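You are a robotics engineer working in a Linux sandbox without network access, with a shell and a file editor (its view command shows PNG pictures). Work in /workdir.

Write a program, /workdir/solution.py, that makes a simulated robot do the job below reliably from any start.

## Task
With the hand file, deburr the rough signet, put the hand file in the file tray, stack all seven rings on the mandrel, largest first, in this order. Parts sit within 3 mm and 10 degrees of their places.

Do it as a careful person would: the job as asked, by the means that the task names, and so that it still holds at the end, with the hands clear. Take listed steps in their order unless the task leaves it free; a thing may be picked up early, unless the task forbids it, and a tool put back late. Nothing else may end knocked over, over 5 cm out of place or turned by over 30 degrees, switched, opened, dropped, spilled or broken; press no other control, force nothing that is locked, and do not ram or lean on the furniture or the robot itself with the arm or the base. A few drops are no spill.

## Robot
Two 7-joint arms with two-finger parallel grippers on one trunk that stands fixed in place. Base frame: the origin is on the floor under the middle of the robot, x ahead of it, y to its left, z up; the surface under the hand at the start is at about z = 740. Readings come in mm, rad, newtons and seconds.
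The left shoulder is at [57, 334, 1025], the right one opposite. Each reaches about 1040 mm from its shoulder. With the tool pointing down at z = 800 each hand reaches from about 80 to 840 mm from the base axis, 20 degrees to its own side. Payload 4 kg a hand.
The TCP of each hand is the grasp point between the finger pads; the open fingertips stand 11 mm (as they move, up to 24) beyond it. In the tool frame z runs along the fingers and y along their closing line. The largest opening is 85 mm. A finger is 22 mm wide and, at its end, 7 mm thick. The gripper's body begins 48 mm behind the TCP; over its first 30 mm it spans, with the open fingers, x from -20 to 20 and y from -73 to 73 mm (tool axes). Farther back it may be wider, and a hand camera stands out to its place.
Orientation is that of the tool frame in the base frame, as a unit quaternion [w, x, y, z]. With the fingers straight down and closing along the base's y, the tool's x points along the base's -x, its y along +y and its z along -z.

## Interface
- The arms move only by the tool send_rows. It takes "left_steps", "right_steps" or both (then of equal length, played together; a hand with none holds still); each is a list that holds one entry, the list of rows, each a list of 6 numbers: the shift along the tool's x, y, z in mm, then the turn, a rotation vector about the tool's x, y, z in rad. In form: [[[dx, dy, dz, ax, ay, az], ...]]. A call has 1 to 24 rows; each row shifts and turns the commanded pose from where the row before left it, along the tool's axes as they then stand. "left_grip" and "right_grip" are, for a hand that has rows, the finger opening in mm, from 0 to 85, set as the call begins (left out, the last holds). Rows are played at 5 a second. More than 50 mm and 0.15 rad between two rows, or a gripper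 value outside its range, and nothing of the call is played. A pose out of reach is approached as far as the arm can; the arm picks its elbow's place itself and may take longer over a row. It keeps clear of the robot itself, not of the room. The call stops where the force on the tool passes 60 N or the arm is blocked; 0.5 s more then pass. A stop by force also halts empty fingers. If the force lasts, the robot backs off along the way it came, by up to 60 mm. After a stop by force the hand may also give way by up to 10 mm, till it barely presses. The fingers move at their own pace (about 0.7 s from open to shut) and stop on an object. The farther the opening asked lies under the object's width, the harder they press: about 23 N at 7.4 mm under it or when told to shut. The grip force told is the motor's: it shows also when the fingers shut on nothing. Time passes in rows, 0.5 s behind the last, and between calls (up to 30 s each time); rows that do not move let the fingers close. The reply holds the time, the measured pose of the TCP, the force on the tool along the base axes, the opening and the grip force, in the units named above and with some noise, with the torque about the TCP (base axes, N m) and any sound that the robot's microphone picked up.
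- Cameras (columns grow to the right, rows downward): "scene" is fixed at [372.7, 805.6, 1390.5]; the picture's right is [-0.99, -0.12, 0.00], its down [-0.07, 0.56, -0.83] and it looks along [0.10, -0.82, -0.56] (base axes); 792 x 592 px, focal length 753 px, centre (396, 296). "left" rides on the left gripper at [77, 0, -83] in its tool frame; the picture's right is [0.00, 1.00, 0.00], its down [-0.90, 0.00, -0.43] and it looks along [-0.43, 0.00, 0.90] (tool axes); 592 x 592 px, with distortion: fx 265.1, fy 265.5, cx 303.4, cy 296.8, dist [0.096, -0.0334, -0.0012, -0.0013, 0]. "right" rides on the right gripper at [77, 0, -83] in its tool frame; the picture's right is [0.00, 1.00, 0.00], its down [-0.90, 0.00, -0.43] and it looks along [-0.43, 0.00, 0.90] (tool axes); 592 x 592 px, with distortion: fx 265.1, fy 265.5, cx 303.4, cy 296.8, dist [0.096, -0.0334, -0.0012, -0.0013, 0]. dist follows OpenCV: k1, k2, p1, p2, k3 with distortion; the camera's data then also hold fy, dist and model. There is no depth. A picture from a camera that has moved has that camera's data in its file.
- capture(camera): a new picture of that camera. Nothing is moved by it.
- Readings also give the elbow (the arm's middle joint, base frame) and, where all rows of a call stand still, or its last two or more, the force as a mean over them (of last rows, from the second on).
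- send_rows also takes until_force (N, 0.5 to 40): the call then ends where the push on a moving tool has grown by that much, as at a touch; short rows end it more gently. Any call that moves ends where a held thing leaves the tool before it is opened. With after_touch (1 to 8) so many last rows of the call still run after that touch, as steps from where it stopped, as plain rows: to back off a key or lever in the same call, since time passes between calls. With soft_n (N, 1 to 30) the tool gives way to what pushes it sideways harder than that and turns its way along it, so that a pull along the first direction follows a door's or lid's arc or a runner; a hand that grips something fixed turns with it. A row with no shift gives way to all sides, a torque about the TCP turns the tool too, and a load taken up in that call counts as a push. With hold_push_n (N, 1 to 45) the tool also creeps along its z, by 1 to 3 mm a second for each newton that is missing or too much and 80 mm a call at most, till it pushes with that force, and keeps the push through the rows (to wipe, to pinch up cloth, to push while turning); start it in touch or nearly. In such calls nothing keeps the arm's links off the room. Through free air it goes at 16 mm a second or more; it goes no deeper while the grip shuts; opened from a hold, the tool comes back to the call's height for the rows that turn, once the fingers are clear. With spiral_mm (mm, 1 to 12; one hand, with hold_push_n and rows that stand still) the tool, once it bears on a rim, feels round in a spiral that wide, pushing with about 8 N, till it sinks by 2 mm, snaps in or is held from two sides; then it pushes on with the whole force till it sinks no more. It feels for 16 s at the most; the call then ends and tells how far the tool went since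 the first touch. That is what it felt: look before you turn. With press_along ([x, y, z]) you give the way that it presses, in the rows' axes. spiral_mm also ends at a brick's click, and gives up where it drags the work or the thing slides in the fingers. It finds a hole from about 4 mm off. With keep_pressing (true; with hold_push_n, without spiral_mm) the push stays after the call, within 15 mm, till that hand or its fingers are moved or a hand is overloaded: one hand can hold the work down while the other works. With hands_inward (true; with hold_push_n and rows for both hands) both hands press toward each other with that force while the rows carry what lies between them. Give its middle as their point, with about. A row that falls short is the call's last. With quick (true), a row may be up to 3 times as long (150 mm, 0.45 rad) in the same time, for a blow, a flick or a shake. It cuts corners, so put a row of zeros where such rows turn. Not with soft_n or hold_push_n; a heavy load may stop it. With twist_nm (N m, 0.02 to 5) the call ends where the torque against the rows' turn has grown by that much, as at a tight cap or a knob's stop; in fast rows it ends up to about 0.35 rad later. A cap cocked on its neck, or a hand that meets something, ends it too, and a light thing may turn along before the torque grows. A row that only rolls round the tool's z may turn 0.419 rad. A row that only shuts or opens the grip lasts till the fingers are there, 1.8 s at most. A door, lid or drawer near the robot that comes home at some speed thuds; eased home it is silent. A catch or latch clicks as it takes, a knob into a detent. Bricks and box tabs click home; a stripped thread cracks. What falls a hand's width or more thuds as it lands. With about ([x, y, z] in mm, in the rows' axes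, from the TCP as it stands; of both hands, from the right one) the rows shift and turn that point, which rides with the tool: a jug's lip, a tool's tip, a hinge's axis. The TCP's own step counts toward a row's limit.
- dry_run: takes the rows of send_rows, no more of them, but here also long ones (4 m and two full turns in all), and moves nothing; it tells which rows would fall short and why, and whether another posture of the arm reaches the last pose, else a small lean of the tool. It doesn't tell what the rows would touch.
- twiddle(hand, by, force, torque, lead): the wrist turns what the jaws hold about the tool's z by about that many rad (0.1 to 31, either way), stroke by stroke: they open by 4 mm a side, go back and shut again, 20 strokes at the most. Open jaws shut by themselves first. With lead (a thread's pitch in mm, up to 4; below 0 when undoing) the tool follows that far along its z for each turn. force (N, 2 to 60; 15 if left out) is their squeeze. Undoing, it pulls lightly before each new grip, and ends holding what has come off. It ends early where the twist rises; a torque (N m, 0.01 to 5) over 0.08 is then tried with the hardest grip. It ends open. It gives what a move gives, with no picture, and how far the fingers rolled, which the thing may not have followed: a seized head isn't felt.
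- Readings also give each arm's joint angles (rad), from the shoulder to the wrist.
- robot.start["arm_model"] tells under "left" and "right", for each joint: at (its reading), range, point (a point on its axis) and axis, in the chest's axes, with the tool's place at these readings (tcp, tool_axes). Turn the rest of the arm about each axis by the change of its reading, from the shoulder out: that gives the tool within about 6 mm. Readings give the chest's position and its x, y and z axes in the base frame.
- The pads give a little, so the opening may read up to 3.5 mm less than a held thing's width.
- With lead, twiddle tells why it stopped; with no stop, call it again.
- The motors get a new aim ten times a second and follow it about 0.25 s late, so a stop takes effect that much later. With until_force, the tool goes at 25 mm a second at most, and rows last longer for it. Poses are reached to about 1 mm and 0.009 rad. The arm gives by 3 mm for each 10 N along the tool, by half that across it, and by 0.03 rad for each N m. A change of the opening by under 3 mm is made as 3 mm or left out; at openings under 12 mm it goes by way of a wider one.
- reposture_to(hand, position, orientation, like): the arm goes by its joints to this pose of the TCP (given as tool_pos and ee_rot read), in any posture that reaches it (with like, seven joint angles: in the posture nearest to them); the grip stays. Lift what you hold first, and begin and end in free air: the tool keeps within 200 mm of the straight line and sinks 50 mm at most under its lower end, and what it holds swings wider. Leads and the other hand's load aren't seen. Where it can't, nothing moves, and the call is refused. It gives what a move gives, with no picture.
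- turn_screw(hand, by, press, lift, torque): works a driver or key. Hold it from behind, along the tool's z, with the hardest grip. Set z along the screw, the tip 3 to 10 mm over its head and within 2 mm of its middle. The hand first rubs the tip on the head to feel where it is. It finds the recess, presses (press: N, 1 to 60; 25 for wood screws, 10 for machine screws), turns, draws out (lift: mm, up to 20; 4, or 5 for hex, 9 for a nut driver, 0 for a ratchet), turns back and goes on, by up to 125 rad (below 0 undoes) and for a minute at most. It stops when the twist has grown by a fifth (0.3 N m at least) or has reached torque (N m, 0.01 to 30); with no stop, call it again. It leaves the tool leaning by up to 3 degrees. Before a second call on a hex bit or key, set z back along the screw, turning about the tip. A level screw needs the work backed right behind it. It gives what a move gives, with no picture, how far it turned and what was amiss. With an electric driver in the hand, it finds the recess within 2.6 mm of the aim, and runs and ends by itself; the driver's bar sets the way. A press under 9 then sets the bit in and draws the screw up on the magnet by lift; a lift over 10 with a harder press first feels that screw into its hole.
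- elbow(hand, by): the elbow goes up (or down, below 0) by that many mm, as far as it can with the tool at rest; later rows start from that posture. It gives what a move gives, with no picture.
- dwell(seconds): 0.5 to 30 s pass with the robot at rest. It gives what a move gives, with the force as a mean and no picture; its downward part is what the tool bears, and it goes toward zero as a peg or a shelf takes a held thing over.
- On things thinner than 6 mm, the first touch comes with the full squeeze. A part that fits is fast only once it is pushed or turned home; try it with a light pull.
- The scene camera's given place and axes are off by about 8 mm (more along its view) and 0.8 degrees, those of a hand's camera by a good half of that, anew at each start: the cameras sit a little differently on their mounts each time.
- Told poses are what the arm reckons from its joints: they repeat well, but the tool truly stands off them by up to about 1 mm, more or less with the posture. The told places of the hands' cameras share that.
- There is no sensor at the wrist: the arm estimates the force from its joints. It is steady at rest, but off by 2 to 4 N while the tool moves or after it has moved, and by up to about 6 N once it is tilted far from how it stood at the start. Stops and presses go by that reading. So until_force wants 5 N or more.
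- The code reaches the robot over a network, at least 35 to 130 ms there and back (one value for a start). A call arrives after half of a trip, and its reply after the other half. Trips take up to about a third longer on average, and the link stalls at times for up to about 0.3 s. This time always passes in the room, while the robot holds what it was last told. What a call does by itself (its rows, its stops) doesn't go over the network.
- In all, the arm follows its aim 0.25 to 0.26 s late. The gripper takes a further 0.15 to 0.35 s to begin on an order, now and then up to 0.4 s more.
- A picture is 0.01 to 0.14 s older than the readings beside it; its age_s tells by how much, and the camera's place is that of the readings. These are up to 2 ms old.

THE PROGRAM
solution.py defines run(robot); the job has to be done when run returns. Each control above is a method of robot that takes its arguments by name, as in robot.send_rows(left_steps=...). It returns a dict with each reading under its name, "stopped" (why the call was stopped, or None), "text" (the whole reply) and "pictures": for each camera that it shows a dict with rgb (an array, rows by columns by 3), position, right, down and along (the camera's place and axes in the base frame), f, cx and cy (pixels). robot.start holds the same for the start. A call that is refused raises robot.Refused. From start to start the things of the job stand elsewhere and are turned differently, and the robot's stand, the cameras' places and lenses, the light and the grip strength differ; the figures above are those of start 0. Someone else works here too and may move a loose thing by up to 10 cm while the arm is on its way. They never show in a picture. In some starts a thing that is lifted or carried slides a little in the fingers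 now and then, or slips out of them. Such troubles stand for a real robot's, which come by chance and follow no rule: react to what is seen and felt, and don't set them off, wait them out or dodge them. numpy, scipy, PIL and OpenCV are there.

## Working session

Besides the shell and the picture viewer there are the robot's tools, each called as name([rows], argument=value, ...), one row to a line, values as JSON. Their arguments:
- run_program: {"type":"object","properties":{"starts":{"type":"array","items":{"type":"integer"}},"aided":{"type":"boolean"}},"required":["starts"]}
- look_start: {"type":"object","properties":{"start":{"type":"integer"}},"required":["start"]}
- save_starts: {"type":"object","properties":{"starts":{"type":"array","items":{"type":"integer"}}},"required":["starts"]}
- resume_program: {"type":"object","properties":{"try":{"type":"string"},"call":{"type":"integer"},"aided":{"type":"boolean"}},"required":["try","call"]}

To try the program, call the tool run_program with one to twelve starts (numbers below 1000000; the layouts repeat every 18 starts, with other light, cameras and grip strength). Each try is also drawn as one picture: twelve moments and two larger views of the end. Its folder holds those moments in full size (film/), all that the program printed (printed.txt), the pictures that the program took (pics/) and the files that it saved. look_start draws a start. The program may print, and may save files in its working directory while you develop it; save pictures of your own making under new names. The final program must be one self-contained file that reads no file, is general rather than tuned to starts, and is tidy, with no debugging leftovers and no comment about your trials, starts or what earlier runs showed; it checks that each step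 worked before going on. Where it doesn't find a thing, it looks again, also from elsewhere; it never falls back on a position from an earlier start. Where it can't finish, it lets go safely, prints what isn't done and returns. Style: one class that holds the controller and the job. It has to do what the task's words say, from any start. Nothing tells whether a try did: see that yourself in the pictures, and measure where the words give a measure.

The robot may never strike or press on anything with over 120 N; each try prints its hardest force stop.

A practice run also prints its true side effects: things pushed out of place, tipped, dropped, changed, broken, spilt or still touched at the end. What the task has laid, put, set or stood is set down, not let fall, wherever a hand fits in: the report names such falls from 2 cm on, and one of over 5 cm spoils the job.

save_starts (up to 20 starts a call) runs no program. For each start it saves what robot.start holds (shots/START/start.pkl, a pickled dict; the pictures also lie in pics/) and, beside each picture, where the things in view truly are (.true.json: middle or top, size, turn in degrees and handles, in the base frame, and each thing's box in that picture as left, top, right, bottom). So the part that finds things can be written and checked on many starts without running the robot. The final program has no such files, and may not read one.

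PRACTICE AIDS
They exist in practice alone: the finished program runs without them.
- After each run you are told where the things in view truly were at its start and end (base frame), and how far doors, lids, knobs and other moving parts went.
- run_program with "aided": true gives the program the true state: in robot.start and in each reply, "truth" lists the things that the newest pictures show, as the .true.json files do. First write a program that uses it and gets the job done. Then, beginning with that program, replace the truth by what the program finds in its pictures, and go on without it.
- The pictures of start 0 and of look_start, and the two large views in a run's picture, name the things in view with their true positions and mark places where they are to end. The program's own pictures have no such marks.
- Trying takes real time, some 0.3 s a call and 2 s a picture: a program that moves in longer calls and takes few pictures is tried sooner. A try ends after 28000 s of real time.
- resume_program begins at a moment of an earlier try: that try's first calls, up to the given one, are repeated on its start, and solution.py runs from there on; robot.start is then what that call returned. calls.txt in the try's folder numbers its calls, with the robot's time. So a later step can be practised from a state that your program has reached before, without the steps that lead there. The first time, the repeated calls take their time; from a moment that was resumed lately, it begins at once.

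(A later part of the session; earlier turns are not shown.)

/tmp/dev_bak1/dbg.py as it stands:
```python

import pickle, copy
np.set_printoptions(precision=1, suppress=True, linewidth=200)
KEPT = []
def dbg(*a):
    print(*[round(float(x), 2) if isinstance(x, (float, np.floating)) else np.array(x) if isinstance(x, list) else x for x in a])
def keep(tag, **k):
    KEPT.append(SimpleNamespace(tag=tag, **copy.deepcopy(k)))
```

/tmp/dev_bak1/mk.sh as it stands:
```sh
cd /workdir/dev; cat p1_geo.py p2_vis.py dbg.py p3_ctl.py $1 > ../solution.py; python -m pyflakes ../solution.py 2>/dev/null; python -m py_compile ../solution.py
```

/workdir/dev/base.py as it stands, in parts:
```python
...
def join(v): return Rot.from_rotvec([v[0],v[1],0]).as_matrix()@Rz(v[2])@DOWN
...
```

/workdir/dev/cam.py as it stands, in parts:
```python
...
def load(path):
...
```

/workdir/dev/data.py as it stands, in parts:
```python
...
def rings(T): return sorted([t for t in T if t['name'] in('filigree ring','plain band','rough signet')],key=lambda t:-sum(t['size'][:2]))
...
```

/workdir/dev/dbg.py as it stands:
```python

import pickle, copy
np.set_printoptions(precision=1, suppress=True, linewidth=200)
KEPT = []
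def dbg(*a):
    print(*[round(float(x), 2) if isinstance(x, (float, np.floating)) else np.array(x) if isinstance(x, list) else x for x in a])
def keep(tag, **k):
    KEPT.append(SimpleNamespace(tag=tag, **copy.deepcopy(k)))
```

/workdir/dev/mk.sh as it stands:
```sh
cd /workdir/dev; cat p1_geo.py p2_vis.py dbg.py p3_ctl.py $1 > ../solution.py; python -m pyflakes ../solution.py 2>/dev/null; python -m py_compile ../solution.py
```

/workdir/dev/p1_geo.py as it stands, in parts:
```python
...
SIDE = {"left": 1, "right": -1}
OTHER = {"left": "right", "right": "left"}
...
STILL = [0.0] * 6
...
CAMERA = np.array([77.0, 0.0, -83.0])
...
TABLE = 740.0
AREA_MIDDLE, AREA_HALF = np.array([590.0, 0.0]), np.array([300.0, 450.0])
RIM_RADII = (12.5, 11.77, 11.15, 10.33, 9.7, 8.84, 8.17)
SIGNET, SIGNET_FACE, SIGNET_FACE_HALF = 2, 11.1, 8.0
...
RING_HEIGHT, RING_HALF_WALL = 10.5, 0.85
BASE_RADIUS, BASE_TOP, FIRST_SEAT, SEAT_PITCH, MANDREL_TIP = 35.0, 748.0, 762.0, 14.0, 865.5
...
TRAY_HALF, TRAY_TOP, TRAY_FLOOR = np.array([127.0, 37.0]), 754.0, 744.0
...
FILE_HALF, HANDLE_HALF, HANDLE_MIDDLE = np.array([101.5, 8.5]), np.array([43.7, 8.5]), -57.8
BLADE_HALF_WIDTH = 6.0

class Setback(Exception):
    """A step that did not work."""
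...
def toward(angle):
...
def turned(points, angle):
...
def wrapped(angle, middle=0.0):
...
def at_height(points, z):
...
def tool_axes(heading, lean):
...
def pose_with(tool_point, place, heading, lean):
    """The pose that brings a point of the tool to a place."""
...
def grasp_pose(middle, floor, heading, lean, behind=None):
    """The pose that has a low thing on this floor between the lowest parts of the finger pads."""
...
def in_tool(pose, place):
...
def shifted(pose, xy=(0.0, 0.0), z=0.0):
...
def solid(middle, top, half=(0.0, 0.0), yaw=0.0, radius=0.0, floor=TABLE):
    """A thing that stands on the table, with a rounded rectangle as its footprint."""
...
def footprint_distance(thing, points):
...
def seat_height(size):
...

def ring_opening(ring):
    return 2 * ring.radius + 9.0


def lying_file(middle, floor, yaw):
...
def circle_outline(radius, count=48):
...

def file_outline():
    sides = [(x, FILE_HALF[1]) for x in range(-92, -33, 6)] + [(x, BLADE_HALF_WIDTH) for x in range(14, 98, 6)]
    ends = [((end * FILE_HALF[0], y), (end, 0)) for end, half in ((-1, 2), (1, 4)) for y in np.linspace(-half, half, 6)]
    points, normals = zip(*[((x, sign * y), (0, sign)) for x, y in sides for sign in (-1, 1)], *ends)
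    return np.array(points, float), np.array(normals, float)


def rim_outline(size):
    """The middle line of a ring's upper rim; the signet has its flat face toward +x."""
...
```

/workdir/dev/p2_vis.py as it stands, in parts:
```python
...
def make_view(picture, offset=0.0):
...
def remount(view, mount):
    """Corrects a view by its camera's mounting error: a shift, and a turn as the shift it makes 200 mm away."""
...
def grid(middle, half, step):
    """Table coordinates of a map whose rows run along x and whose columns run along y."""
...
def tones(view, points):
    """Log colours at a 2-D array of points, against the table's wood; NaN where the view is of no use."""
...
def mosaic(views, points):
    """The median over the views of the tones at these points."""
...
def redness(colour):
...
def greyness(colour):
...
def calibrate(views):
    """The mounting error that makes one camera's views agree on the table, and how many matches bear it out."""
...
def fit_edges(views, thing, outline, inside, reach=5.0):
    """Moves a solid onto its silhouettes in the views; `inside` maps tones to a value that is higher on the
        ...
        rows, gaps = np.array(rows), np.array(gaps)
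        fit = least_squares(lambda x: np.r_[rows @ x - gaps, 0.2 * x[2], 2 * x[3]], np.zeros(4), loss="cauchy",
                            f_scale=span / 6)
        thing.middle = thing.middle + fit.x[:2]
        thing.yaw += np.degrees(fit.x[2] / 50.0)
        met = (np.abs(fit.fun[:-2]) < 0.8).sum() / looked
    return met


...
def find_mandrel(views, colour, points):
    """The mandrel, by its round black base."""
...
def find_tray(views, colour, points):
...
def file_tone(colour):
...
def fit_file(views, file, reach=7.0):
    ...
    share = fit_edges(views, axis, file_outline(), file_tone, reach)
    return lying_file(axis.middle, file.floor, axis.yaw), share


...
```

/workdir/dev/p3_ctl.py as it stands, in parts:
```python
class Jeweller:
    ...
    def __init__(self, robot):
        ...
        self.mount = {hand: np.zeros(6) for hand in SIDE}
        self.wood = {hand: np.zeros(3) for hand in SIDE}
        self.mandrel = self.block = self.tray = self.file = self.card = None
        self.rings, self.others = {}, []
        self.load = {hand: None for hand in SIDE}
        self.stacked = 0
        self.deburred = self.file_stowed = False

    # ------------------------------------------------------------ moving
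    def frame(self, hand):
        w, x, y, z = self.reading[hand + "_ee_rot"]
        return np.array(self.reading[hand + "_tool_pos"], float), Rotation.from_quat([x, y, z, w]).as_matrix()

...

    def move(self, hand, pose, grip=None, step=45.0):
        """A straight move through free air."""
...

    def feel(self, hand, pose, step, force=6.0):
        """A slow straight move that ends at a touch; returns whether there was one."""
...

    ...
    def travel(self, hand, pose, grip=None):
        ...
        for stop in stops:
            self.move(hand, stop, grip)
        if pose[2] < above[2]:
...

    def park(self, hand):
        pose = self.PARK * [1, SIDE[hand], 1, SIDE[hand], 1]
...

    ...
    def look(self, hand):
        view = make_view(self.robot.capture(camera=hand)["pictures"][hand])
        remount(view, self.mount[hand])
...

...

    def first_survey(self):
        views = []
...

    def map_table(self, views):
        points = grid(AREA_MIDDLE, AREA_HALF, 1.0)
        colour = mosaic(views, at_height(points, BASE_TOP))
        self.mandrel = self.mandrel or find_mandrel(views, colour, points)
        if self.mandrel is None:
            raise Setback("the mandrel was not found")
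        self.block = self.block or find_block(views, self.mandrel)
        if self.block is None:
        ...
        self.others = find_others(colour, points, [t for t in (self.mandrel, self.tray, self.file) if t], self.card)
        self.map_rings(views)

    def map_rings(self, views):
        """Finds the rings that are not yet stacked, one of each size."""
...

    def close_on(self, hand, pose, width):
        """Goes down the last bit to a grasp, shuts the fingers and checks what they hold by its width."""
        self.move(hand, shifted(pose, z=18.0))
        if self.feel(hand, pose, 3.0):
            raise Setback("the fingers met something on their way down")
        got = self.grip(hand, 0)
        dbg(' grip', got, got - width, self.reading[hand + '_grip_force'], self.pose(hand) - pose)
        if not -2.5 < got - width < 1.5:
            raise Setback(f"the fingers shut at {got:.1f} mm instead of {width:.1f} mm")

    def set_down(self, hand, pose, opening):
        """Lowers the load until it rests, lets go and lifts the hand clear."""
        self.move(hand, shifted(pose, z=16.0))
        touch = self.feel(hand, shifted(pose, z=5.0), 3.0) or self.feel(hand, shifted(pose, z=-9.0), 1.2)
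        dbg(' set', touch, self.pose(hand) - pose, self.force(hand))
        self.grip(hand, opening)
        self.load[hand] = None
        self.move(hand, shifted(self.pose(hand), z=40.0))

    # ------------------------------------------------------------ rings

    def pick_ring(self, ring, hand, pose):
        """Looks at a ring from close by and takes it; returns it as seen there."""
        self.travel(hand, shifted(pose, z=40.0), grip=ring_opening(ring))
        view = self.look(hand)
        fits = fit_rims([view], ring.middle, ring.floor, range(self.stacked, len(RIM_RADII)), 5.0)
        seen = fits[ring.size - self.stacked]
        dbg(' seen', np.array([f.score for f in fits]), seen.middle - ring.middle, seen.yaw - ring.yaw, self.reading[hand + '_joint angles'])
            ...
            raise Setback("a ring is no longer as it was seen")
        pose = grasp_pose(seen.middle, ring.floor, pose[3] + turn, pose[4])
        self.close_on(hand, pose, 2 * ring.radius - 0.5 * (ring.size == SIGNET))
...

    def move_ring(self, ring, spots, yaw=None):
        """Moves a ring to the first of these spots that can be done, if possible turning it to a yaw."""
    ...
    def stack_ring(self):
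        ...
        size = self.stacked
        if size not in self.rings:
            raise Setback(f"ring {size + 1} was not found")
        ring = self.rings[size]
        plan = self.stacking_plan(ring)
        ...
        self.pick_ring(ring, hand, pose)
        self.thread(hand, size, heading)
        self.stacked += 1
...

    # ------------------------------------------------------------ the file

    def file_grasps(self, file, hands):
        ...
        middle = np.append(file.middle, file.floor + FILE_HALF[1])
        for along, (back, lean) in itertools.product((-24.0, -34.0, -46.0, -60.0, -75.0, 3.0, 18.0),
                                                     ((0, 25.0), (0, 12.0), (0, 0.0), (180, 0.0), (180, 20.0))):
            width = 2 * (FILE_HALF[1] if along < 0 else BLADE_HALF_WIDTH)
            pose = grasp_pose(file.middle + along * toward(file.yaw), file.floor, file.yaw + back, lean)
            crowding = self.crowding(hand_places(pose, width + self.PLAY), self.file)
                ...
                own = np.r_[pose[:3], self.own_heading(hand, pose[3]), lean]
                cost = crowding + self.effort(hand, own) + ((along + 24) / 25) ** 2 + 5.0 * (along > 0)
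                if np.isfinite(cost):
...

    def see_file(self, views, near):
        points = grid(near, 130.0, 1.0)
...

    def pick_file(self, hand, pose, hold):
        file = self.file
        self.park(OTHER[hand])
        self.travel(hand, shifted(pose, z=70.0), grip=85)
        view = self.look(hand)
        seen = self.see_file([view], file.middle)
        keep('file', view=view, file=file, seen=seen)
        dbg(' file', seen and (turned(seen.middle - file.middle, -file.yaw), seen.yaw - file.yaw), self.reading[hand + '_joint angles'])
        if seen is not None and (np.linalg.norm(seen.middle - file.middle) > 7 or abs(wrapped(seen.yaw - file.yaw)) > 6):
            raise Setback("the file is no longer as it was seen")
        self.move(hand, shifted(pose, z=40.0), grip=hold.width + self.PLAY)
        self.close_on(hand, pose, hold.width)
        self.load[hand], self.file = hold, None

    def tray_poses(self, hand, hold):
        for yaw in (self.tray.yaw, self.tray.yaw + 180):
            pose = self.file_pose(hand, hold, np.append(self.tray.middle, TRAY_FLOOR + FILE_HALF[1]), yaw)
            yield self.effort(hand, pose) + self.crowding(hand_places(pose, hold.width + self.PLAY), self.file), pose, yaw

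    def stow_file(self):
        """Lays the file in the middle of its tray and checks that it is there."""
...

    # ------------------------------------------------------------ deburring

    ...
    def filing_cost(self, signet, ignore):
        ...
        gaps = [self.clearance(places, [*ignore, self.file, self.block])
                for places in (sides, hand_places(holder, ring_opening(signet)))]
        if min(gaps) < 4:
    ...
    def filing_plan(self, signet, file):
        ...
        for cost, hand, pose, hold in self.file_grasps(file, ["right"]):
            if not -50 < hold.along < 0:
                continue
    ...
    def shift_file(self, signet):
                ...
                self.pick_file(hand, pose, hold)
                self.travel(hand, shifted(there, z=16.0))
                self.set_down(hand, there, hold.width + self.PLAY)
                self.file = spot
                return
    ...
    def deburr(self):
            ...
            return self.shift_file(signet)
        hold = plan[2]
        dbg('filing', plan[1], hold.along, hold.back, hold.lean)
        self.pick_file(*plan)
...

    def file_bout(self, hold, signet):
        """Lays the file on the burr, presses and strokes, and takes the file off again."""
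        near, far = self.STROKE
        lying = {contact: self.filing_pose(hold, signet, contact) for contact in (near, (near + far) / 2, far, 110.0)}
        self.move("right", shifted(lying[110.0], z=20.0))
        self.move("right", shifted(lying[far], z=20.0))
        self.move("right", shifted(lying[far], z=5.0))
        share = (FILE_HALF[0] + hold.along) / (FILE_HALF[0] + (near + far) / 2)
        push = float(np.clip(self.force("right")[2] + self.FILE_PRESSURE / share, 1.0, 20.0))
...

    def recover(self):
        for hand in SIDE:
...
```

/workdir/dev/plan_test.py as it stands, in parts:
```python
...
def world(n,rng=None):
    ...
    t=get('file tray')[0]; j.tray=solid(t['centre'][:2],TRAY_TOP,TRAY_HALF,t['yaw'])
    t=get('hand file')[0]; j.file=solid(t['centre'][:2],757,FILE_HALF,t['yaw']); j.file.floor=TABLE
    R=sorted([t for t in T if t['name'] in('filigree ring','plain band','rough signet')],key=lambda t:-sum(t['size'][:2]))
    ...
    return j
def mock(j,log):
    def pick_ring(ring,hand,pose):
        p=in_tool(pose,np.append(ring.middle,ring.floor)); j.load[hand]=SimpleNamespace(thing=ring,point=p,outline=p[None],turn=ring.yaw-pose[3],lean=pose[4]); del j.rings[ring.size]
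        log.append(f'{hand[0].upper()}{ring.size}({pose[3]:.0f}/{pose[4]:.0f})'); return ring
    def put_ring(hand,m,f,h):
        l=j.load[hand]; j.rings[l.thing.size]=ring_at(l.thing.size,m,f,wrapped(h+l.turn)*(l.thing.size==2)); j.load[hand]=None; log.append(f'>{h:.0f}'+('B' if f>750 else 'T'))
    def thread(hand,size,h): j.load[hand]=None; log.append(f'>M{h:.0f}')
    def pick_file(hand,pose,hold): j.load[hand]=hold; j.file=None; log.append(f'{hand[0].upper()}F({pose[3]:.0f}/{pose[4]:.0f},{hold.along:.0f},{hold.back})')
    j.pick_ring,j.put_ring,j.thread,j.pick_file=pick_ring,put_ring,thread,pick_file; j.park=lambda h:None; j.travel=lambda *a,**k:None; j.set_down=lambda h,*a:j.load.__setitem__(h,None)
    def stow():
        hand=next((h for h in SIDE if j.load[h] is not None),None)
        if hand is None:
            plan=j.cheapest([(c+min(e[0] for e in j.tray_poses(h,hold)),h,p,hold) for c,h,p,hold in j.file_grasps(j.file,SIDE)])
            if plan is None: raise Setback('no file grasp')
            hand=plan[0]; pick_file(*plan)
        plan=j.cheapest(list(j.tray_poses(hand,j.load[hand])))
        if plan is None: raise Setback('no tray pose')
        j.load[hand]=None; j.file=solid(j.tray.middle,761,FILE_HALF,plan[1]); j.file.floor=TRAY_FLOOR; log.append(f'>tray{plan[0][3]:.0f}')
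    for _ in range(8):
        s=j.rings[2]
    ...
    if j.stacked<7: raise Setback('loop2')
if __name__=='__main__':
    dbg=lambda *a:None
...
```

```bash
cd /workdir; cat > /tmp/q2.py <<'E'
exec(open('/workdir/dev/off.py').read())
K=pickle.load(open('/workdir/runs/027_start4/kept.pkl','rb'))
def prof(v,f):
    xs=np.arange(-115,115,0.25); P=at_height(f.middle+turned(np.stack(np.meshgrid(xs,[-1.,0,1]),-1),f.yaw),f.floor+8.5)
    t=tones(v,P).mean(0); g=greyness(t); r=redness(t); ft=file_tone(t)
    def edge(a,lo,hi,s):
        d=s*(a[4:]-a[:-4]); x=xs[2:-2]; d=np.where((x>lo)&(x<hi),np.nan_to_num(d),-1); return x[d.argmax()],round(float(d.max()),2)
    print('cam',turned(v.place[:2]-f.middle,-f.yaw),round(v.place[2]),'butt',edge(ft,-112,-92,1),'handle end',edge(r,-25,-8,-1),'ferrule',edge(ft,-10,6,1),'tip',edge(ft,92,112,-1))
for k in K:
    if k.tag=='file': prof(k.view,fit_file([k.view],k.file)[0])
    if k.tag=='stow':
        for v in k.views: prof(v,lying_file([374.3,21],744,93.9))
D=pickle.load(open('/tmp/D.pkl','rb')); points=grid(AREA_MIDDLE,AREA_HALF,1.0)
V,T=D['start17']; F=find_file(V,mosaic(V,at_height(points,748.)),points,lambda p:TABLE)
for v in V[-12:]: prof(v,F)
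E
python /tmp/q2.py
```

```text
cam [38.73 -2.7 ] 938 butt (np.float64(-106.0), 0.15) handle end (np.float64(-18.0), 0.22) ferrule (np.float64(-4.25), 0.29) tip (np.float64(102.0), 0.24)
cam [-13.63  -1.14] 1043 butt (np.float64(-104.75), 0.32) handle end (np.float64(-16.75), 0.12) ferrule (np.float64(-3.25), 0.29) tip (np.float64(102.25), 0.19)
cam [-74.01  -3.07] 1044 butt (np.float64(-103.25), 0.25) handle end (np.float64(-15.5), 0.19) ferrule (np.float64(-2.75), 0.26) tip (np.float64(92.25), 0.05)
cam [-279.26   18.15] 1001 butt (np.float64(-111.75), 0.0) handle end (np.float64(-24.75), 0.0) ferrule (np.float64(-9.75), 0.0) tip (np.float64(92.25), 0.0)
cam [-358.56   86.14] 1021 butt (np.float64(-106.5), 0.18) handle end (np.float64(-24.75), 0.0) ferrule (np.float64(-9.75), 0.0) tip (np.float64(92.25), 0.0)
cam [-160.41   97.66] 1021 butt (np.float64(-102.25), 0.2) handle end (np.float64(-13.75), 0.11) ferrule (np.float64(3.5), 0.11) tip (np.float64(103.25), 0.13)
cam [  96.96 -203.53] 1017 butt (np.float64(-105.25), 0.1) handle end (np.float64(-24.75), 0.0) ferrule (np.float64(-9.75), 0.0) tip (np.float64(101.0), 0.1)
cam [ 84.72 -14.73] 1017 butt (np.float64(-105.75), 0.14) handle end (np.float64(-18.75), 0.19) ferrule (np.float64(-4.25), 0.22) tip (np.float64(102.5), 0.18)
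cam [-115.53  -26.59] 998 butt (np.float64(-102.25), 0.18) handle end (np.float64(-14.5), 0.17) ferrule (np.float64(-1.25), 0.32) tip (np.float64(103.25), 0.18)
cam [-102.74 -216.16] 998 butt (np.float64(-101.25), 0.11) handle end (np.float64(-24.75), 0.0) ferrule (np.float64(-9.75), 0.0) tip (np.float64(102.0), 0.11)
cam [ -47.19 -151.86] 987 butt (np.float64(-102.75), 0.14) handle end (np.float64(-15.5), 0.11) ferrule (np.float64(-2.0), 0.26) tip (np.float64(102.0), 0.12)
cam [-159.09  -90.71] 1038 butt (np.float64(-102.0), 0.25) handle end (np.float64(-14.0), 0.12) ferrule (np.float64(0.25), 0.23) tip (np.float64(103.75), 0.09)
cam [-17.08  39.01] 997 butt (np.float64(-103.25), 0.25) handle end (np.float64(-16.0), 0.17) ferrule (np.float64(-3.25), 0.27) tip (np.float64(102.75), 0.16)
cam [ 48.1  102.23] 1016 butt (np.float64(-104.75), 0.13) handle end (np.float64(-17.75), 0.14) ferrule (np.float64(-3.25), 0.18) tip (np.float64(102.0), 0.13)
cam [-151.23   88.54] 1017 butt (np.float64(-102.0), 0.2) handle end (np.float64(-13.5), 0.15) ferrule (np.float64(-0.25), 0.29) tip (np.float64(103.75), 0.14)
```

```bash
cd /workdir; python - <<'E'
def rep(a,b):
    global s
    assert s.count(a)>=1,a
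    s=s.replace(a,b)
def between(a,b): return s[s.index(a):s.index(b)]
p='dev/p1_geo.py'; s=open(p).read()
rep(between("def file_outline","def rim_outline"),'''def file_outline():
    """The long sides of the file's handle and blade."""
    sides = [(x, FILE_HALF[1]) for x in range(-88, -33, 6)] + [(x, BLADE_HALF_WIDTH) for x in range(18, 92, 6)]
    return (np.array([(x, sign * y) for x, y in sides for sign in (-1, 1)]),
            np.array([(0.0, sign) for _ in sides for sign in (-1, 1)]))


''')
rep("BLADE_HALF_WIDTH = 6.0","BLADE_HALF_WIDTH, FILE_STEPS = 6.0, ((-103.5, 1), (-3.7, 1), (101.5, -1))")
open(p,'w').write(s)
p='dev/p2_vis.py'; s=open(p).read()
rep("    return lying_file(axis.middle, file.floor, axis.yaw), share\n",'''    slides, score = np.arange(-15.0, 15.1, 0.25), 0.0
    for place, rise in FILE_STEPS:
        lines = axis.middle + (place + slides + np.array([[-1.2], [1.2]]))[..., None] * toward(axis.yaw)
        before, after = file_tone(mosaic(views, at_height(lines, axis.top)))
        score = score + np.nan_to_num(np.tanh(rise * (after - before) / 0.3))
    return lying_file(axis.middle + slides[score.argmax()] * toward(axis.yaw), file.floor, axis.yaw), share
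''')
rep("np.r_[rows @ x - gaps, 0.2 * x[2], 2 * x[3]], np.zeros(4), loss=\"cauchy\",\n                            f_scale=span / 6)","np.r_[rows @ x - gaps, x * [0.1, 0.1, 0.2, 2.0]], np.zeros(4), loss=\"cauchy\",\n                            f_scale=span / 6)")
rep("fit.fun[:-2]","fit.fun[:-4]")
open(p,'w').write(s)
E
python /tmp/q.py
```

```text
relook [ 482.84 -176.31] -6.8704559280784565 0.9782608695652174
stow (array([374.19,  21.07]), np.float64(93.77659168214984), np.float64(0.6195652173913043)) (array([374.3 ,  33.69]), np.float64(93.94849222169202)) 0.08904218673706055
stow (array([374.45,  20.82]), np.float64(93.99940282457953), np.float64(0.5652173913043478)) (array([374.33,  33.68]), np.float64(93.96206224533088)) 0.07800984382629395
stow (array([374.17,  21.32]), np.float64(93.86883712665497), np.float64(0.6521739130434783)) (array([374.27,  33.59]), np.float64(93.93826639188636)) 0.07992863655090332
base [587.1  -40.45] 0.3958333333333333
base [586.94 -40.47] 0.6041666666666666
base [583.8  -40.44] 0.4583333333333333
start1 (array([ 0.66,  0.6 , -0.36]), np.float64(0.55)) (array([ 0.72, -0.02,  0.03]), np.float64(0.92)) [585.69 -39.88] 0.75
start12 (array([-0.07,  0.75, -0.23]), np.float64(0.58)) (array([-0.54,  0.61, -0.66]), np.float64(0.75)) [584.19 -39.44] 0.64
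start0 (array([-0.27,  0.37, -0.35]), np.float64(0.58)) (array([0.16, 0.24, 0.11]), np.float64(0.91)) [585.07  60.16] 0.8
start11 (array([ 1.52,  0.08, -0.1 ]), np.float64(0.61)) (array([-0.47,  0.6 ,  0.55]), np.float64(0.94)) [ 635.38 -139.71] 0.85
start16 (array([-1.01, -0.93, -0.59]), np.float64(0.52)) (array([-0.04, -1.71, -0.45]), np.float64(0.8)) [585.14 -41.7 ] 0.68
start17 (array([-1.01,  1.06,  0.48]), np.float64(0.59)) (array([0.63, 0.15, 0.18]), np.float64(0.92)) [635.87 -89.98] 0.67
start2 (array([ 3.1 , -0.2 , -0.63]), np.float64(0.54)) (array([0.31, 0.68, 0.08]), np.float64(0.95)) [585.01 -89.44] 0.81
start3 (array([0.29, 0.8 , 0.23]), np.float64(0.43)) (array([-0.25, -0.32,  0.4 ]), np.float64(0.92)) [684.94 -40.27] 0.84
start6 (array([ 0.58, -1.24,  0.05]), np.float64(0.57)) (array([-0.65,  0.31,  0.41]), np.float64(0.72)) [583.83 -40.73] 0.5
start9 (array([-1.03, -0.43,  0.01]), np.float64(0.64)) (array([ 1.2 , -0.24, -0.06]), np.float64(0.95)) [686.44  59.89] 0.7
```

```bash
cd /workdir; python - <<'E'
def rep(a,b):
    global s
    assert s.count(a)>=1,a
    s=s.replace(a,b)
def between(a,b): return s[s.index(a):s.index(b)]
p='dev/p3_ctl.py'; s=open(p).read()
rep('''        self.wood = {hand: np.zeros(3) for hand in SIDE}
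''','''        self.wood = {hand: np.zeros(3) for hand in SIDE}
        self.offset = {hand: np.zeros(3) for hand in SIDE}
''')
rep("        self.deburred = self.file_stowed = False\n","        self.deburred = False\n")
rep('''        return np.array(self.reading[hand + "_tool_pos"], float), Rotation.from_quat([x, y, z, w]).as_matrix()''',
'''        return self.reading[hand + "_tool_pos"] + self.offset[hand], Rotation.from_quat([x, y, z, w]).as_matrix()''')
rep(between("    def move(self","    def feel(self"),'''    def move(self, hand, *poses, grip=None):
        """Straight moves through free air."""
        for path in (poses, poses[-1:]):
            stop = self.send(hand, self.rows(hand, path) + [STILL], grip)
            if stop:
                raise Setback(f"the {hand} hand was stopped: {stop}")
            if not self.missed(hand, poses[-1]):
                return
        raise Setback(f"the {hand} hand fell short of its aim")

''')
rep("self.move(hand, stop, grip)","self.move(hand, stop, grip=grip)")
rep("    def park(self",'''    def carry(self, hand, pose):
        """Takes a load to a pose, just high enough to clear what lies on the way."""
        start = self.pose(hand)
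        count = int(max(np.linalg.norm(pose[:2] - start[:2]) / 30, np.abs(pose[3:] - start[3:]).max() / 7)) + 2
        path, heights = np.linspace(start, pose, count), []
        for stop in path:
            places = self.places(hand, stop)
            tops = [thing.top + 18 - places[footprint_distance(thing, places[:, :2]) < 22, 2].min(initial=np.inf)
                    for thing in self.obstacles()]
            heights.append(stop[2] + max(*tops, TABLE + 32 - places[:, 2].min()))
        path[:, 2] = maximum_filter1d(heights, 3)
        if min(self.card_gap(self.places(hand, stop)) for stop in path[1:-1].tolist() or [pose]) < 15:
            return self.travel(hand, pose)
        stops = [np.r_[start[:2], max(start[2], path[0, 2]), start[3:]]]
        for last, stop in zip(path, path[1:]):
            if stop[2] > last[2] + 25:
                stops.append(np.r_[last[:2], stop[2], last[3:]])
            stops.append(stop)
        self.move(hand, *stops, pose)

    def park(self''')
rep('''make_view(self.robot.capture(camera=hand)["pictures"][hand])''','''make_view(self.robot.capture(camera=hand)["pictures"][hand], self.offset[hand])''')
rep(between("    def first_survey","    def map_table"),'''    def survey(self):
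        """Looks at the table with both hands and finds everything anew."""
        views = {hand: self.tour(hand) for hand in SIDE}
        if self.mandrel is None:
            self.learn_cameras(views)
        self.map_table(views["left"] + views["right"])

    def learn_cameras(self, views):
        """Finds each camera's mounting error and colour cast, and brings the arms to agree on the mandrel."""
        points, middles = grid(AREA_MIDDLE, AREA_HALF, 1.0), {}
        for hand, own in views.items():
            self.mount[hand], agreeing = calibrate(own)
            if agreeing < 150:
                raise Setback(f"the {hand} camera's pictures do not agree with each other")
            self.wood[hand] = self.wood[hand] + np.nanmedian(mosaic(own, at_height(grid([560, 40], 130, 4), TABLE)),
                                                             axis=(0, 1))
            for view in own:
                view.wood = self.wood[hand]
            mandrel = find_mandrel(own, mosaic(own, at_height(points, BASE_TOP)), points)
            if mandrel is None:
                raise Setback("the mandrel was not found")
            middles[hand] = mandrel.middle
            dbg('cal', hand, self.mount[hand], agreeing, mandrel.middle, self.wood[hand])
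        if np.linalg.norm(middles["left"] - middles["right"]) > 8:
            raise Setback("the hands' cameras disagree about the mandrel")
        self.mandrel = solid((middles["left"] + middles["right"]) / 2, BASE_TOP, radius=BASE_RADIUS)
        for hand, own in views.items():
            self.offset[hand] = np.append(self.mandrel.middle - middles[hand], 0.0)
            for view in own:
                view.told_place = view.told_place + self.offset[hand]
                remount(view, self.mount[hand])

''')
rep('''        self.mandrel = self.mandrel or find_mandrel(views, colour, points)
        if self.mandrel is None:
            raise Setback("the mandrel was not found")
''','')
rep("        self.map_rings(views)\n","""        self.map_rings(views)
        dbg('map', self.block.middle - self.mandrel.middle, self.card, self.tray and np.r_[self.tray.middle, self.tray.yaw], self.file and np.r_[self.file.middle, self.file.yaw], [o.middle for o in self.others])
""")
rep(between("    def close_on(","    # ------------------------------------------------------------ rings"),'''    def close_on(self, hand, pose, width):
        """Goes down the last bit to a grasp, shuts the fingers and checks what they hold by its width."""
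        self.move(hand, shifted(pose, z=18.0))
        if self.feel(hand, pose, 3.0):
            if self.pose(hand)[2] > pose[2] + 2.5:
                raise Setback("the fingers met something on their way down")
            self.move(hand, shifted(self.pose(hand), z=1.0))
        got = self.grip(hand, 0)
        dbg(' grip', got, got - width, self.reading[hand + '_grip_force'], self.pose(hand) - pose)
        if not -2.5 < got - width < 1.5:
            raise Setback(f"the fingers shut at {got:.1f} mm instead of {width:.1f} mm")

    def let_go(self, hand):
        self.grip(hand, self.load[hand].width + self.PLAY)
        self.load[hand] = None

    def set_down(self, hand, pose):
        """Carries the load to over a pose, lowers it until it rests, lets go and lifts the hand clear."""
        self.carry(hand, shifted(pose, z=16.0))
        touch = self.feel(hand, shifted(pose, z=5.0), 3.0) or self.feel(hand, shifted(pose, z=-9.0), 1.2)
        dbg(' set', touch, self.pose(hand) - pose, self.force(hand), self.width(hand))
        if not touch:
            raise Setback(f"what the {hand} hand holds found no rest")
        self.let_go(hand)
        self.move(hand, shifted(self.pose(hand), z=40.0))

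''')
rep(between("        pose = grasp_pose(seen.middle, ring.floor, pose[3] + turn","    def move_ring("),'''        pose, width = grasp_pose(seen.middle, ring.floor, pose[3] + turn, pose[4]), ring_width(ring.size)
        self.close_on(hand, pose, width)
        pose = self.pose(hand)
        point = in_tool(pose, np.append(seen.middle, ring.floor)) * [1, 0, 1]
        seen.middle = (pose[:3] + tool_axes(*pose[3:]) @ point)[:2]
        self.load[hand] = SimpleNamespace(size=ring.size, width=width, origin=pose, point=point, outline=point[None],
                                          turn=seen.yaw - pose[3], lean=pose[4])
        del self.rings[ring.size]
        return seen

    def put_ring(self, hand, middle, floor, heading):
        load = self.load[hand]
        self.set_down(hand, pose_with(load.point, np.append(middle, floor), heading, load.lean))
        self.rings[load.size] = ring_at(load.size, middle, floor, wrapped(heading + load.turn) * (load.size == SIGNET))

''')
rep(between("        if size not in self.rings:\n            raise Setback(f\"ring","        ring = self.rings[size]"),'''        if size not in self.rings:
            return self.feel_for_ring(size)
''')
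rep(between("        self.thread(hand, size, heading)","    # ------------------------------------------------------------ the file"),'''        self.thread(hand, heading)

    def thread(self, hand, heading):
        """Brings the held ring over the mandrel, checks the aim and seats it."""
        load = self.load[hand]
        hover = pose_with(load.point, np.append(self.mandrel.middle, MANDREL_TIP + 10), heading, load.lean)
        self.carry(hand, hover)
        view, base = self.look(hand), solid(self.mandrel.middle, BASE_TOP)
        share = fit_edges([view], base, circle_outline(BASE_RADIUS), darkness)
        place, axes = self.frame(hand)
        centre = place + axes @ load.point
        seen, = fit_rims([view], centre[:2], centre[2], [load.size], 4.0)
        keep('hand', view=view, centre=centre, size=load.size, heading=heading, mandrel=self.mandrel, pose=self.pose(hand))
        dbg(' inhand', self.width(hand), seen.score, turned(seen.middle - centre[:2], -heading), seen.yaw, 'base', share, base.middle - self.mandrel.middle, self.reading[hand + '_joint angles'])
        if abs(self.width(hand) - load.width) > 2.5:
            raise Setback("the ring no longer sits in the fingers as it did")
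        if share > 0.3 and np.linalg.norm(base.middle - self.mandrel.middle) < 3:
            hover = shifted(hover, base.middle - self.mandrel.middle)
        self.move(hand, shifted(hover, z=-5.0))
        self.seat(hand, hover[2] - MANDREL_TIP - 10 + seat_height(load.size))

    def seat(self, hand, z):
        """Slides the held ring down the shaft until the hand is at this height, and lets go. At a touch on
        the way the hand gives way sideways, and goes on from there."""
        for _ in range(6):
            pose = self.pose(hand)
            touch = pose[2] > z + 6 and self.feel(hand, np.r_[pose[:2], z + 5, pose[3:]], 4.0, 8.0)
            touch = touch or self.feel(hand, np.r_[pose[:2], z - 6, pose[3:]], 1.2, 7.0)
            above = self.pose(hand)[2] - z
            dbg(' seat', touch, above, (self.pose(hand) - pose)[:2], self.force(hand), self.width(hand))
            if above < 2.5:
                break
        if not touch or above > 8 or self.width(hand) < self.load[hand].width - 2.5:
            raise Setback("a ring did not come to rest on its seat")
        self.let_go(hand)
        self.move(hand, np.r_[pose[:2], MANDREL_TIP + 50, pose[3:]])
        if above < 2.5:
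            self.stacked += 1

    def feel_for_ring(self, size):
        """Feels along the mandrel for a ring that is not on the table, and seats it if it is there."""
        plan = self.cheapest([(self.effort(hand, pose), hand, pose) for hand in SIDE
                              for pose in [self.seat_pose(size, -90.0 if size == SIGNET else -70.0 * SIDE[hand])]])
        (hand, pose), width = plan, ring_width(size)
        self.park(OTHER[hand])
        self.travel(hand, np.r_[pose[:2], MANDREL_TIP + 50, pose[3:]], grip=width + self.PLAY)
        for lift in (RING_HEIGHT + 1, 0.0):
            if not self.feel(hand, shifted(pose, z=lift), 4.0) and self.grip(hand, 0) > width - 1.5:
                point = in_tool(pose, np.append(self.mandrel.middle, seat_height(size)))
                self.load[hand] = SimpleNamespace(size=size, width=width, origin=None, outline=point[None])
                self.move(hand, shifted(self.pose(hand), z=3.0))
                return self.seat(hand, pose[2])
            dbg(' felt', lift, self.width(hand), width)
            self.grip(hand, width + self.PLAY)
        raise Setback(f"ring {size + 1} was not found")

''')
rep("ring_opening(ring)","ring_width(ring.size) + self.PLAY")
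rep("ring_opening(signet)","ring_width(SIGNET) + self.PLAY")
rep("(-24.0, -34.0, -46.0, -60.0, -75.0, 3.0, 18.0)","(-42.0, -33.0, -52.0, -65.0, -80.0, 3.0, 18.0)")
rep("file.floor, file.yaw + back, lean)","file.floor, file.yaw + back, lean, 9.0)")
rep("((along + 24) / 25) ** 2 + 5.0 * (along > 0)","((along + 42) / 15) ** 2")
rep("if not -50 < hold.along < 0:","if not -60 < hold.along < 0:")
rep(between("    def see_file(","    def tray_poses("),'''    def pick_file(self, hand, pose, hold):
        """Looks at the file from close by and takes it."""
        self.park(OTHER[hand])
        self.travel(hand, shifted(pose, z=70.0), grip=85)
        view = self.look(hand)
        seen, share = fit_file([view], self.file)
        keep('file', view=view, file=self.file, seen=seen)
        dbg(' file', share, turned(seen.middle - self.file.middle, -seen.yaw), seen.yaw - self.file.yaw, self.reading[hand + '_joint angles'])
        if share < 0.35 or np.linalg.norm(seen.middle - self.file.middle) > 8:
            raise Setback("the file is no longer as it was seen")
        middle = np.append(seen.middle, seen.floor + FILE_HALF[1])
        hold.origin = pose = self.file_pose(hand, hold, middle, seen.yaw)
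        self.move(hand, shifted(pose, z=40.0), grip=hold.width + self.PLAY)
        self.close_on(hand, pose, hold.width)
        self.load[hand], self.file = hold, None

''')
rep(between("    def stow_file(","    # ------------------------------------------------------------ deburring"),'''    def file_is_stowed(self):
        if self.file is None or self.tray is None:
            return False
        askew = abs(wrapped(2 * (self.file.yaw - self.tray.yaw))) / 2
        return np.linalg.norm(self.file.middle - self.tray.middle) < 2.2 and askew < 4

    def stow_file(self):
        """Lays the file in the middle of its tray and looks where it has come to lie."""
        if self.tray is None:
            raise Setback("the tray was not found")
        hand = next((hand for hand in SIDE if self.load[hand] is not None), None)
        if hand is None:
            if self.file is None:
                raise Setback("the file was not found")
            plan = self.cheapest([(cost + min(entry[0] for entry in self.tray_poses(hand, hold)), hand, pose, hold)
                                  for cost, hand, pose, hold in self.file_grasps(self.file, SIDE)])
            if plan is None:
                raise Setback("there is no way to take the file")
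            hand = plan[0]
            self.pick_file(*plan)
        plan = self.cheapest(list(self.tray_poses(hand, self.load[hand])))
        if plan is None:
            raise Setback("there is no way to lay the file in its tray")
        pose, = plan
        dbg('stow', hand, pose)
        self.set_down(hand, pose)
        self.travel(hand, pose_with(CAMERA, np.append(self.tray.middle, 1030.0), pose[3], 22.0), grip=85)
        views, points = [self.look(hand)], grid(self.tray.middle, 200.0, 1.0)
        colour = mosaic(views, at_height(points, BASE_TOP))
        keep('stow', views=views, tray=self.tray)
        self.tray = find_tray(views, colour, points)
        self.file = find_file(views, colour, points, self.floor_at)
        dbg(' stowed', self.file and self.tray and (turned(self.file.middle - self.tray.middle, -self.file.yaw), wrapped(self.file.yaw - self.tray.yaw)))

''')
rep("self.file), pose, yaw","self.file), pose")
rep('''                self.travel(hand, shifted(there, z=16.0))
                self.set_down(hand, there, hold.width + self.PLAY)
''','''                self.set_down(hand, there)
''')
rep(between("        hold = plan[2]\n","    def file_bout("),'''        dbg('filing', plan[1], plan[2].along, plan[2].back, plan[2].lean)
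        self.pick_file(*plan)
        self.carry("right", shifted(self.filing_pose(plan[2], signet, 125.0), z=25.0))
        self.file_signet(self.pick_ring(signet, "left", self.holding_pose(signet)))

    def file_signet(self, signet):
        """Files the signet that the left hand holds on the block until its rim shows no burr."""
        keep('burr', view=self.look('left'), signet=signet, bout=0)
        for bout in range(5):
            self.file_bout(signet)
            keep('burr', view=self.look('left'), view2=self.look('right'), pose=self.pose('right'), hold=self.load['right'], signet=signet, bout=bout + 1)
        self.deburred = True
        self.let_go("left")
        self.rings[SIGNET] = signet
        self.park("left")

''')
rep('''def file_bout(self, hold, signet):
        """Lays the file on the burr, presses and strokes, and takes the file off again."""
        near, far = self.STROKE''','''def file_bout(self, signet):
        """Lays the file on the burr, presses and strokes, and takes the file off again."""
        hold, (near, far) = self.load["right"], self.STROKE''')
rep('''        self.move("right", shifted(lying[110.0], z=20.0))
        self.move("right", shifted(lying[far], z=20.0))
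        self.move("right", shifted(lying[far], z=5.0))
''','''        self.move("right", shifted(lying[110.0], z=15.0), shifted(lying[far], z=15.0))
        self.move("right", shifted(lying[far], z=4.0))
''')
rep('''        self.move("right", shifted(lying[far], z=20.0))
        self.move("right", shifted(lying[110.0], z=20.0))
''','''        self.move("right", shifted(lying[far], z=15.0), shifted(lying[110.0], z=15.0))
''')
s=s[:s.index("    def recover(")]+'''    def free_hand(self, hand):
        """Puts what a hand holds back where it came from, and lifts the hand."""
        load, pose = self.load[hand], self.pose(hand)
        if load is not None and load.origin is not None and self.width(hand) > 5:
            try:
                if np.linalg.norm(pose[:3] - load.origin[:3]) > 6:
                    self.set_down(hand, load.origin)
            except Setback:
                self.send(hand, self.rows(hand, [shifted(self.pose(hand), z=-150.0)], 4.0), until_force=6.0)
        self.load[hand] = None
        if self.width(hand) < 30:
            self.grip(hand, 34.0 if self.width(hand) < 5 else self.width(hand) + self.PLAY)
        self.rise(hand)

    def undone(self):
        return [text for text, done in (("the signet is not deburred", self.deburred),
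                                        ("the file is not in its tray", self.deburred and self.file_is_stowed()),
                                        (f"{self.stacked} of 7 rings are stacked", self.stacked == 7)) if not done]

    def step(self, afresh):
        """Does the next piece of the job, if need be after a fresh look at everything."""
        if afresh:
            for hand in SIDE:
                self.free_hand(hand)
            for hand in SIDE:
                self.straighten(hand)
            self.survey()
        elif not self.deburred:
            self.deburr()
        elif not self.file_is_stowed():
            self.stow_file()
        else:
            self.stack_ring()

    def run(self):
        afresh, setbacks = True, 0
        for _ in range(60):
            if not self.undone() or setbacks > 6:
                break
            try:
                self.step(afresh)
                afresh = False
            except (Setback, self.robot.Refused) as setback:
                print(f"Setback: {setback}.")
                afresh, setbacks = True, setbacks + 1
        for hand in SIDE:
            self.free_hand(hand)
            self.park(hand)
        print("Not done: " + "; ".join(self.undone()) + "." if self.undone() else "The job is done.")
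'''
open(p,'w').write(s)
p='dev/p1_geo.py'; s=open(p).read()
rep('''def ring_opening(ring):
    return 2 * ring.radius + 9.0
''','''def ring_width(size):
    return 2 * (RIM_RADII[size] + RING_HALF_WALL) - 0.5 * (size == SIGNET)
''')
open(p,'w').write(s)
E
cat > dev/x2.py <<'E'


class Counted:
    def __init__(self, robot):
        self.robot, self.calls, self.start, self.Refused = robot, 0, robot.start, robot.Refused
    def __getattr__(self, name):
        def call(**k):
            self.calls += 1
            return getattr(self.robot, name)(**k)
        return call

class Dev(Jeweller):
    def step(self, afresh):
        state = {k: v for k, v in vars(self).items() if k not in ('robot', 'reading')}
        STATES[self.robot.calls] = (afresh, copy.deepcopy(state))
        dbg('-- call', self.robot.calls, 't', self.reading['t'])
        super().step(afresh)

STATES = {}
RESUME = None
def run(robot):
    j = Dev(Counted(robot))
    if RESUME:
        afresh, state = pickle.load(open(f'/workdir/runs/{RESUME[0]}/states.pkl', 'rb'))[RESUME[1]]
        vars(j).update(state); j.robot.calls = RESUME[1]
        if 'left_tool_pos' not in j.reading: j.reading = j.robot.dwell(seconds=0.5)
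        first = [afresh]; step = j.step
        j.step = lambda a: step(first.pop() if first else a)
    try:
        j.run()
    finally:
        pickle.dump(KEPT, open('kept.pkl', 'wb')); pickle.dump(STATES, open('states.pkl', 'wb'))
        print('.' * 2500)
E
sh dev/mk.sh x2.py; grep -n "def deburr" -A22 dev/p3_ctl.py; which pyflakes; python -c "import pyflakes"
```

```text
638:    def deburr(self):
639-        if SIGNET not in self.rings or self.file is None:
640-            raise Setback("the signet or the file was not found")
641-        signet = self.rings[SIGNET]
642-        if not np.isfinite(self.filing_cost(signet, [signet])):
643-            return self.prepare_signet()
644-        plan = self.filing_plan(signet, self.file)
645-        if plan is None:
646-            return self.shift_file(signet)
647-        dbg('filing', plan[1], plan[2].along, plan[2].back, plan[2].lean)
648-        self.pick_file(*plan)
649-        self.carry("right", shifted(self.filing_pose(plan[2], signet, 125.0), z=25.0))
650-        self.file_signet(self.pick_ring(signet, "left", self.holding_pose(signet)))
651-
652-    def file_signet(self, signet):
653-        """Files the signet that the left hand holds on the block until its rim shows no burr."""
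654-        keep('burr', view=self.look('left'), signet=signet, bout=0)
655-        for bout in range(5):
656-            self.file_bout(signet)
657-            keep('burr', view=self.look('left'), view2=self.look('right'), pose=self.pose('right'), hold=self.load['right'], signet=signet, bout=bout + 1)
658-        self.deburred = True
659-        self.let_go("left")
660-        self.rings[SIGNET] = signetwhich: no pyflakes in (/usr/local/sbin:/usr/local/bin:/usr/sbin:/usr/bin:/sbin:/bin)
Traceback (most recent call last):
  File "<string>", line 1, in <module>
    import pyflakes
ModuleNotFoundError: No module named 'pyflakes'
```

```bash
cd /workdir; python - <<'E'
p='dev/plan_test.py'; s=open(p).read()
a=s.index("def mock("); b=s.index("if __name__")
s=s[:a]+'''def mock(j,log):
    def pick_ring(ring,hand,pose):
        p=in_tool(pose,np.append(ring.middle,ring.floor)); j.load[hand]=SimpleNamespace(size=ring.size,point=p,outline=p[None],turn=ring.yaw-pose[3],lean=pose[4]); del j.rings[ring.size]
        log.append(f'{hand[0].upper()}{ring.size}({pose[3]:.0f}/{pose[4]:.0f})'); return ring
    def set_down(hand,pose): j.load[hand]=None; log.append(f'>{pose[3]:.0f}'+('B' if pose[2]>777 else 'T'))
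    def thread(hand,h): j.load[hand]=None; log.append(f'>M{h:.0f}'); j.stacked+=1
    def pick_file(hand,pose,hold): j.load[hand]=hold; j.file=None; log.append(f'{hand[0].upper()}F({pose[3]:.0f}/{pose[4]:.0f},{hold.along:.0f},{hold.back})')
    def file_signet(s): j.deburred=True; j.load['left']=None; j.rings[2]=s; log.append(f'lane{s.yaw:.0f},{s.middle[0]-j.block.middle[0]:.0f}')
    j.pick_ring,j.set_down,j.thread,j.pick_file,j.file_signet=pick_ring,set_down,thread,pick_file,file_signet
    j.park=j.travel=j.carry=lambda *a,**k:None
    class Seen(Exception): pass
    def look(h): raise Seen
    j.look=look
    for _ in range(30):
        if not j.undone(): return
        try: j.step(False)
        except Seen: j.file=lying_file(j.tray.middle,TRAY_FLOOR,j.tray.yaw); log.append('tray')
    raise Setback('loop')
'''+s[b:]
s=s.replace("j.file=solid(t['centre'][:2],757,FILE_HALF,t['yaw']); j.file.floor=TABLE","j.file=lying_file(t['centre'][:2],TABLE,t['yaw'])")
open(p,'w').write(s)
E
(python dev/plan_test.py 0 1 2 3 4 5 6 7 8 > /tmp/pa.txt 2>&1 & python dev/plan_test.py 9 10 11 12 13 14 15 16 17 > /tmp/pb.txt 2>&1; wait); cat /tmp/pa.txt /tmp/pb.txt | cut -c1-150
```

```text
0 [585.  60.] 2s R2(29/12) >90B RF(42/20,-52,180) L2(-90/55) lane90,-9 >90T tray L0(-70/33) >M-75 L1(0/33) >M-75 L2(90/33) >M-90 L3(-70/33) >M-75 L4(-
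1 [585. -40.] 3s L2(-51/0) >-180B RF(-63/12,-42,0) L2(-90/55) lane90,0 >90T tray L0(-80/33) >M-75 R1(90/33) >M75 R2(-90/33) >M90 L3(-70/33) >M-75 R4(9
2 [585. -90.] 2s R2(168/0) >108B RF(16/20,-52,180) L2(-72/55) lane108,9 >90T tray R0(80/33) >M75 L1(-70/33) >M-75 R2(-72/33) >M90 L3(-80/33) >M-75 R4(
3 [685. -40.] 3s R2(3/22) >99B RF(59/25,-42,0) L2(-81/55) lane99,0 >107T tray L0(-50/33) >M-60 L1(-50/33) >M-60 R2(-81/33) >M90 R3(90/33) >M60 R4(80/3
4 [585. -40.] 2s R2(52/12) >90B RF(-7/12,-42,0) L2(-90/55) lane90,0 >94T tray L0(-60/33) >M-75 L1(-80/33) >M-75 R2(-90/33) >M90 L3(-70/33) >M-75 R4(70
5 [585. -90.] 3s L2(-4/22) >9B RF(93/0,-42,180) L2(-81/55) lane99,0 >90T tray L0(-90/33) >M-75 R1(60/33) >M75 R2(-81/33) >M90 L3(-70/33) >M-75 L4(-70/
6 [585. -40.] 2s L2(2/12) >-180B RF(-64/12,-42,0) L2(-90/55) lane90,0 >56T tray R0(70/33) >M75 R1(100/33) >M75 R2(-90/33) >M90 L3(-30/33) >M-75 L4(-60
7 [585.  10.] 3s R2(66/0) >90B RF(1/0,-42,180) L2(-90/55) lane90,0 >90T tray R0(90/33) >M75 R1(80/33) >M75 R2(-90/33) >M90 L3(-60/33) >M-75 R4(10/33) 
8 [ 635. -140.] 2s R2(14/33) >90B RF(41/0,-42,180) L2(-90/55) lane90,0 >90T tray L0(-30/33) >M-60 L1(-70/33) >M-60 R2(-90/33) >M90 L3(-60/33) >M-60 R4
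9 [685.  60.] 2s L2(-40/22) >-90B RF(149/0,-52,0) L2(-90/55) lane90,0 >90T tray L0(-70/33) >M-60 L1(-50/33) >M-60 L2(-180/12) >0B L2(-90/33) >M-90 L3(
10 [635. -40.] 3s R2(120/12) >0B RF(-3/12,-42,0) L2(-90/55) lane90,0 >90T tray R0(50/33) >M75 R1(80/33) >M75 R2(-90/33) >M90 R3(90/33) >M75 R4(90/33) 
11 [ 635. -140.] 2s R2(-73/0) >90B RF(-64/12,-42,0) L2(-90/55) lane90,0 >90T tray R0(80/33) >M60 R1(80/33) >M60 R2(-90/33) >M90 R3(70/33) >M60 R4(30/3
12 [585. -40.] 3s L2(-126/12) >18B RF(-16/12,-42,0) L2(-72/55) lane108,0 >109T tray L0(-10/33) >M-75 L1(-70/33) >M-75 R2(-72/33) >M90 R3(80/33) >M75 L
13 [635. -90.] 3s L2(-14/33) >-99B RF(2/0,-42,180) L2(-99/55) lane81,0 >90T tray R0(60/33) >M60 R1(90/33) >M60 R2(-99/33) >M90 R3(70/33) >M60 R4(50/33
14 [585. -90.] 3s R2(45/22) >99B RF(-50/12,-42,0) L2(-81/55) lane99,0 >90T tray R0(90/33) >M75 L1(-90/33) >M-75 R2(-81/33) >M90 R3(110/33) >M75 L4(-60
15 [635. 110.] 2s L2(-69/22) >27B RF(43/25,-42,0) L2(-63/55) lane117,18 >90T tray R0(70/33) >M60 L1(-50/33) >M-60 L2(-63/12) >90B L2(-90/33) >M-90 L3(
16 [585. -40.] 4s L0(-80/22) >-80T L2(-113/12) >9B RF(87/25,-42,0) L2(-81/55) lane99,0 >103T tray R0(80/33) >M75 R1(70/33) >M75 R2(-81/33) >M90 L3(-70
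17 [635. -90.] 3s L2(-154/12) >0B RF(86/20,3,180) >86T RF(86/0,-42,180) L2(-90/55) lane90,0 >90T tray L0(-60/33) >M-60 R1(100/33) >M60 R2(-90/33) >M90
```

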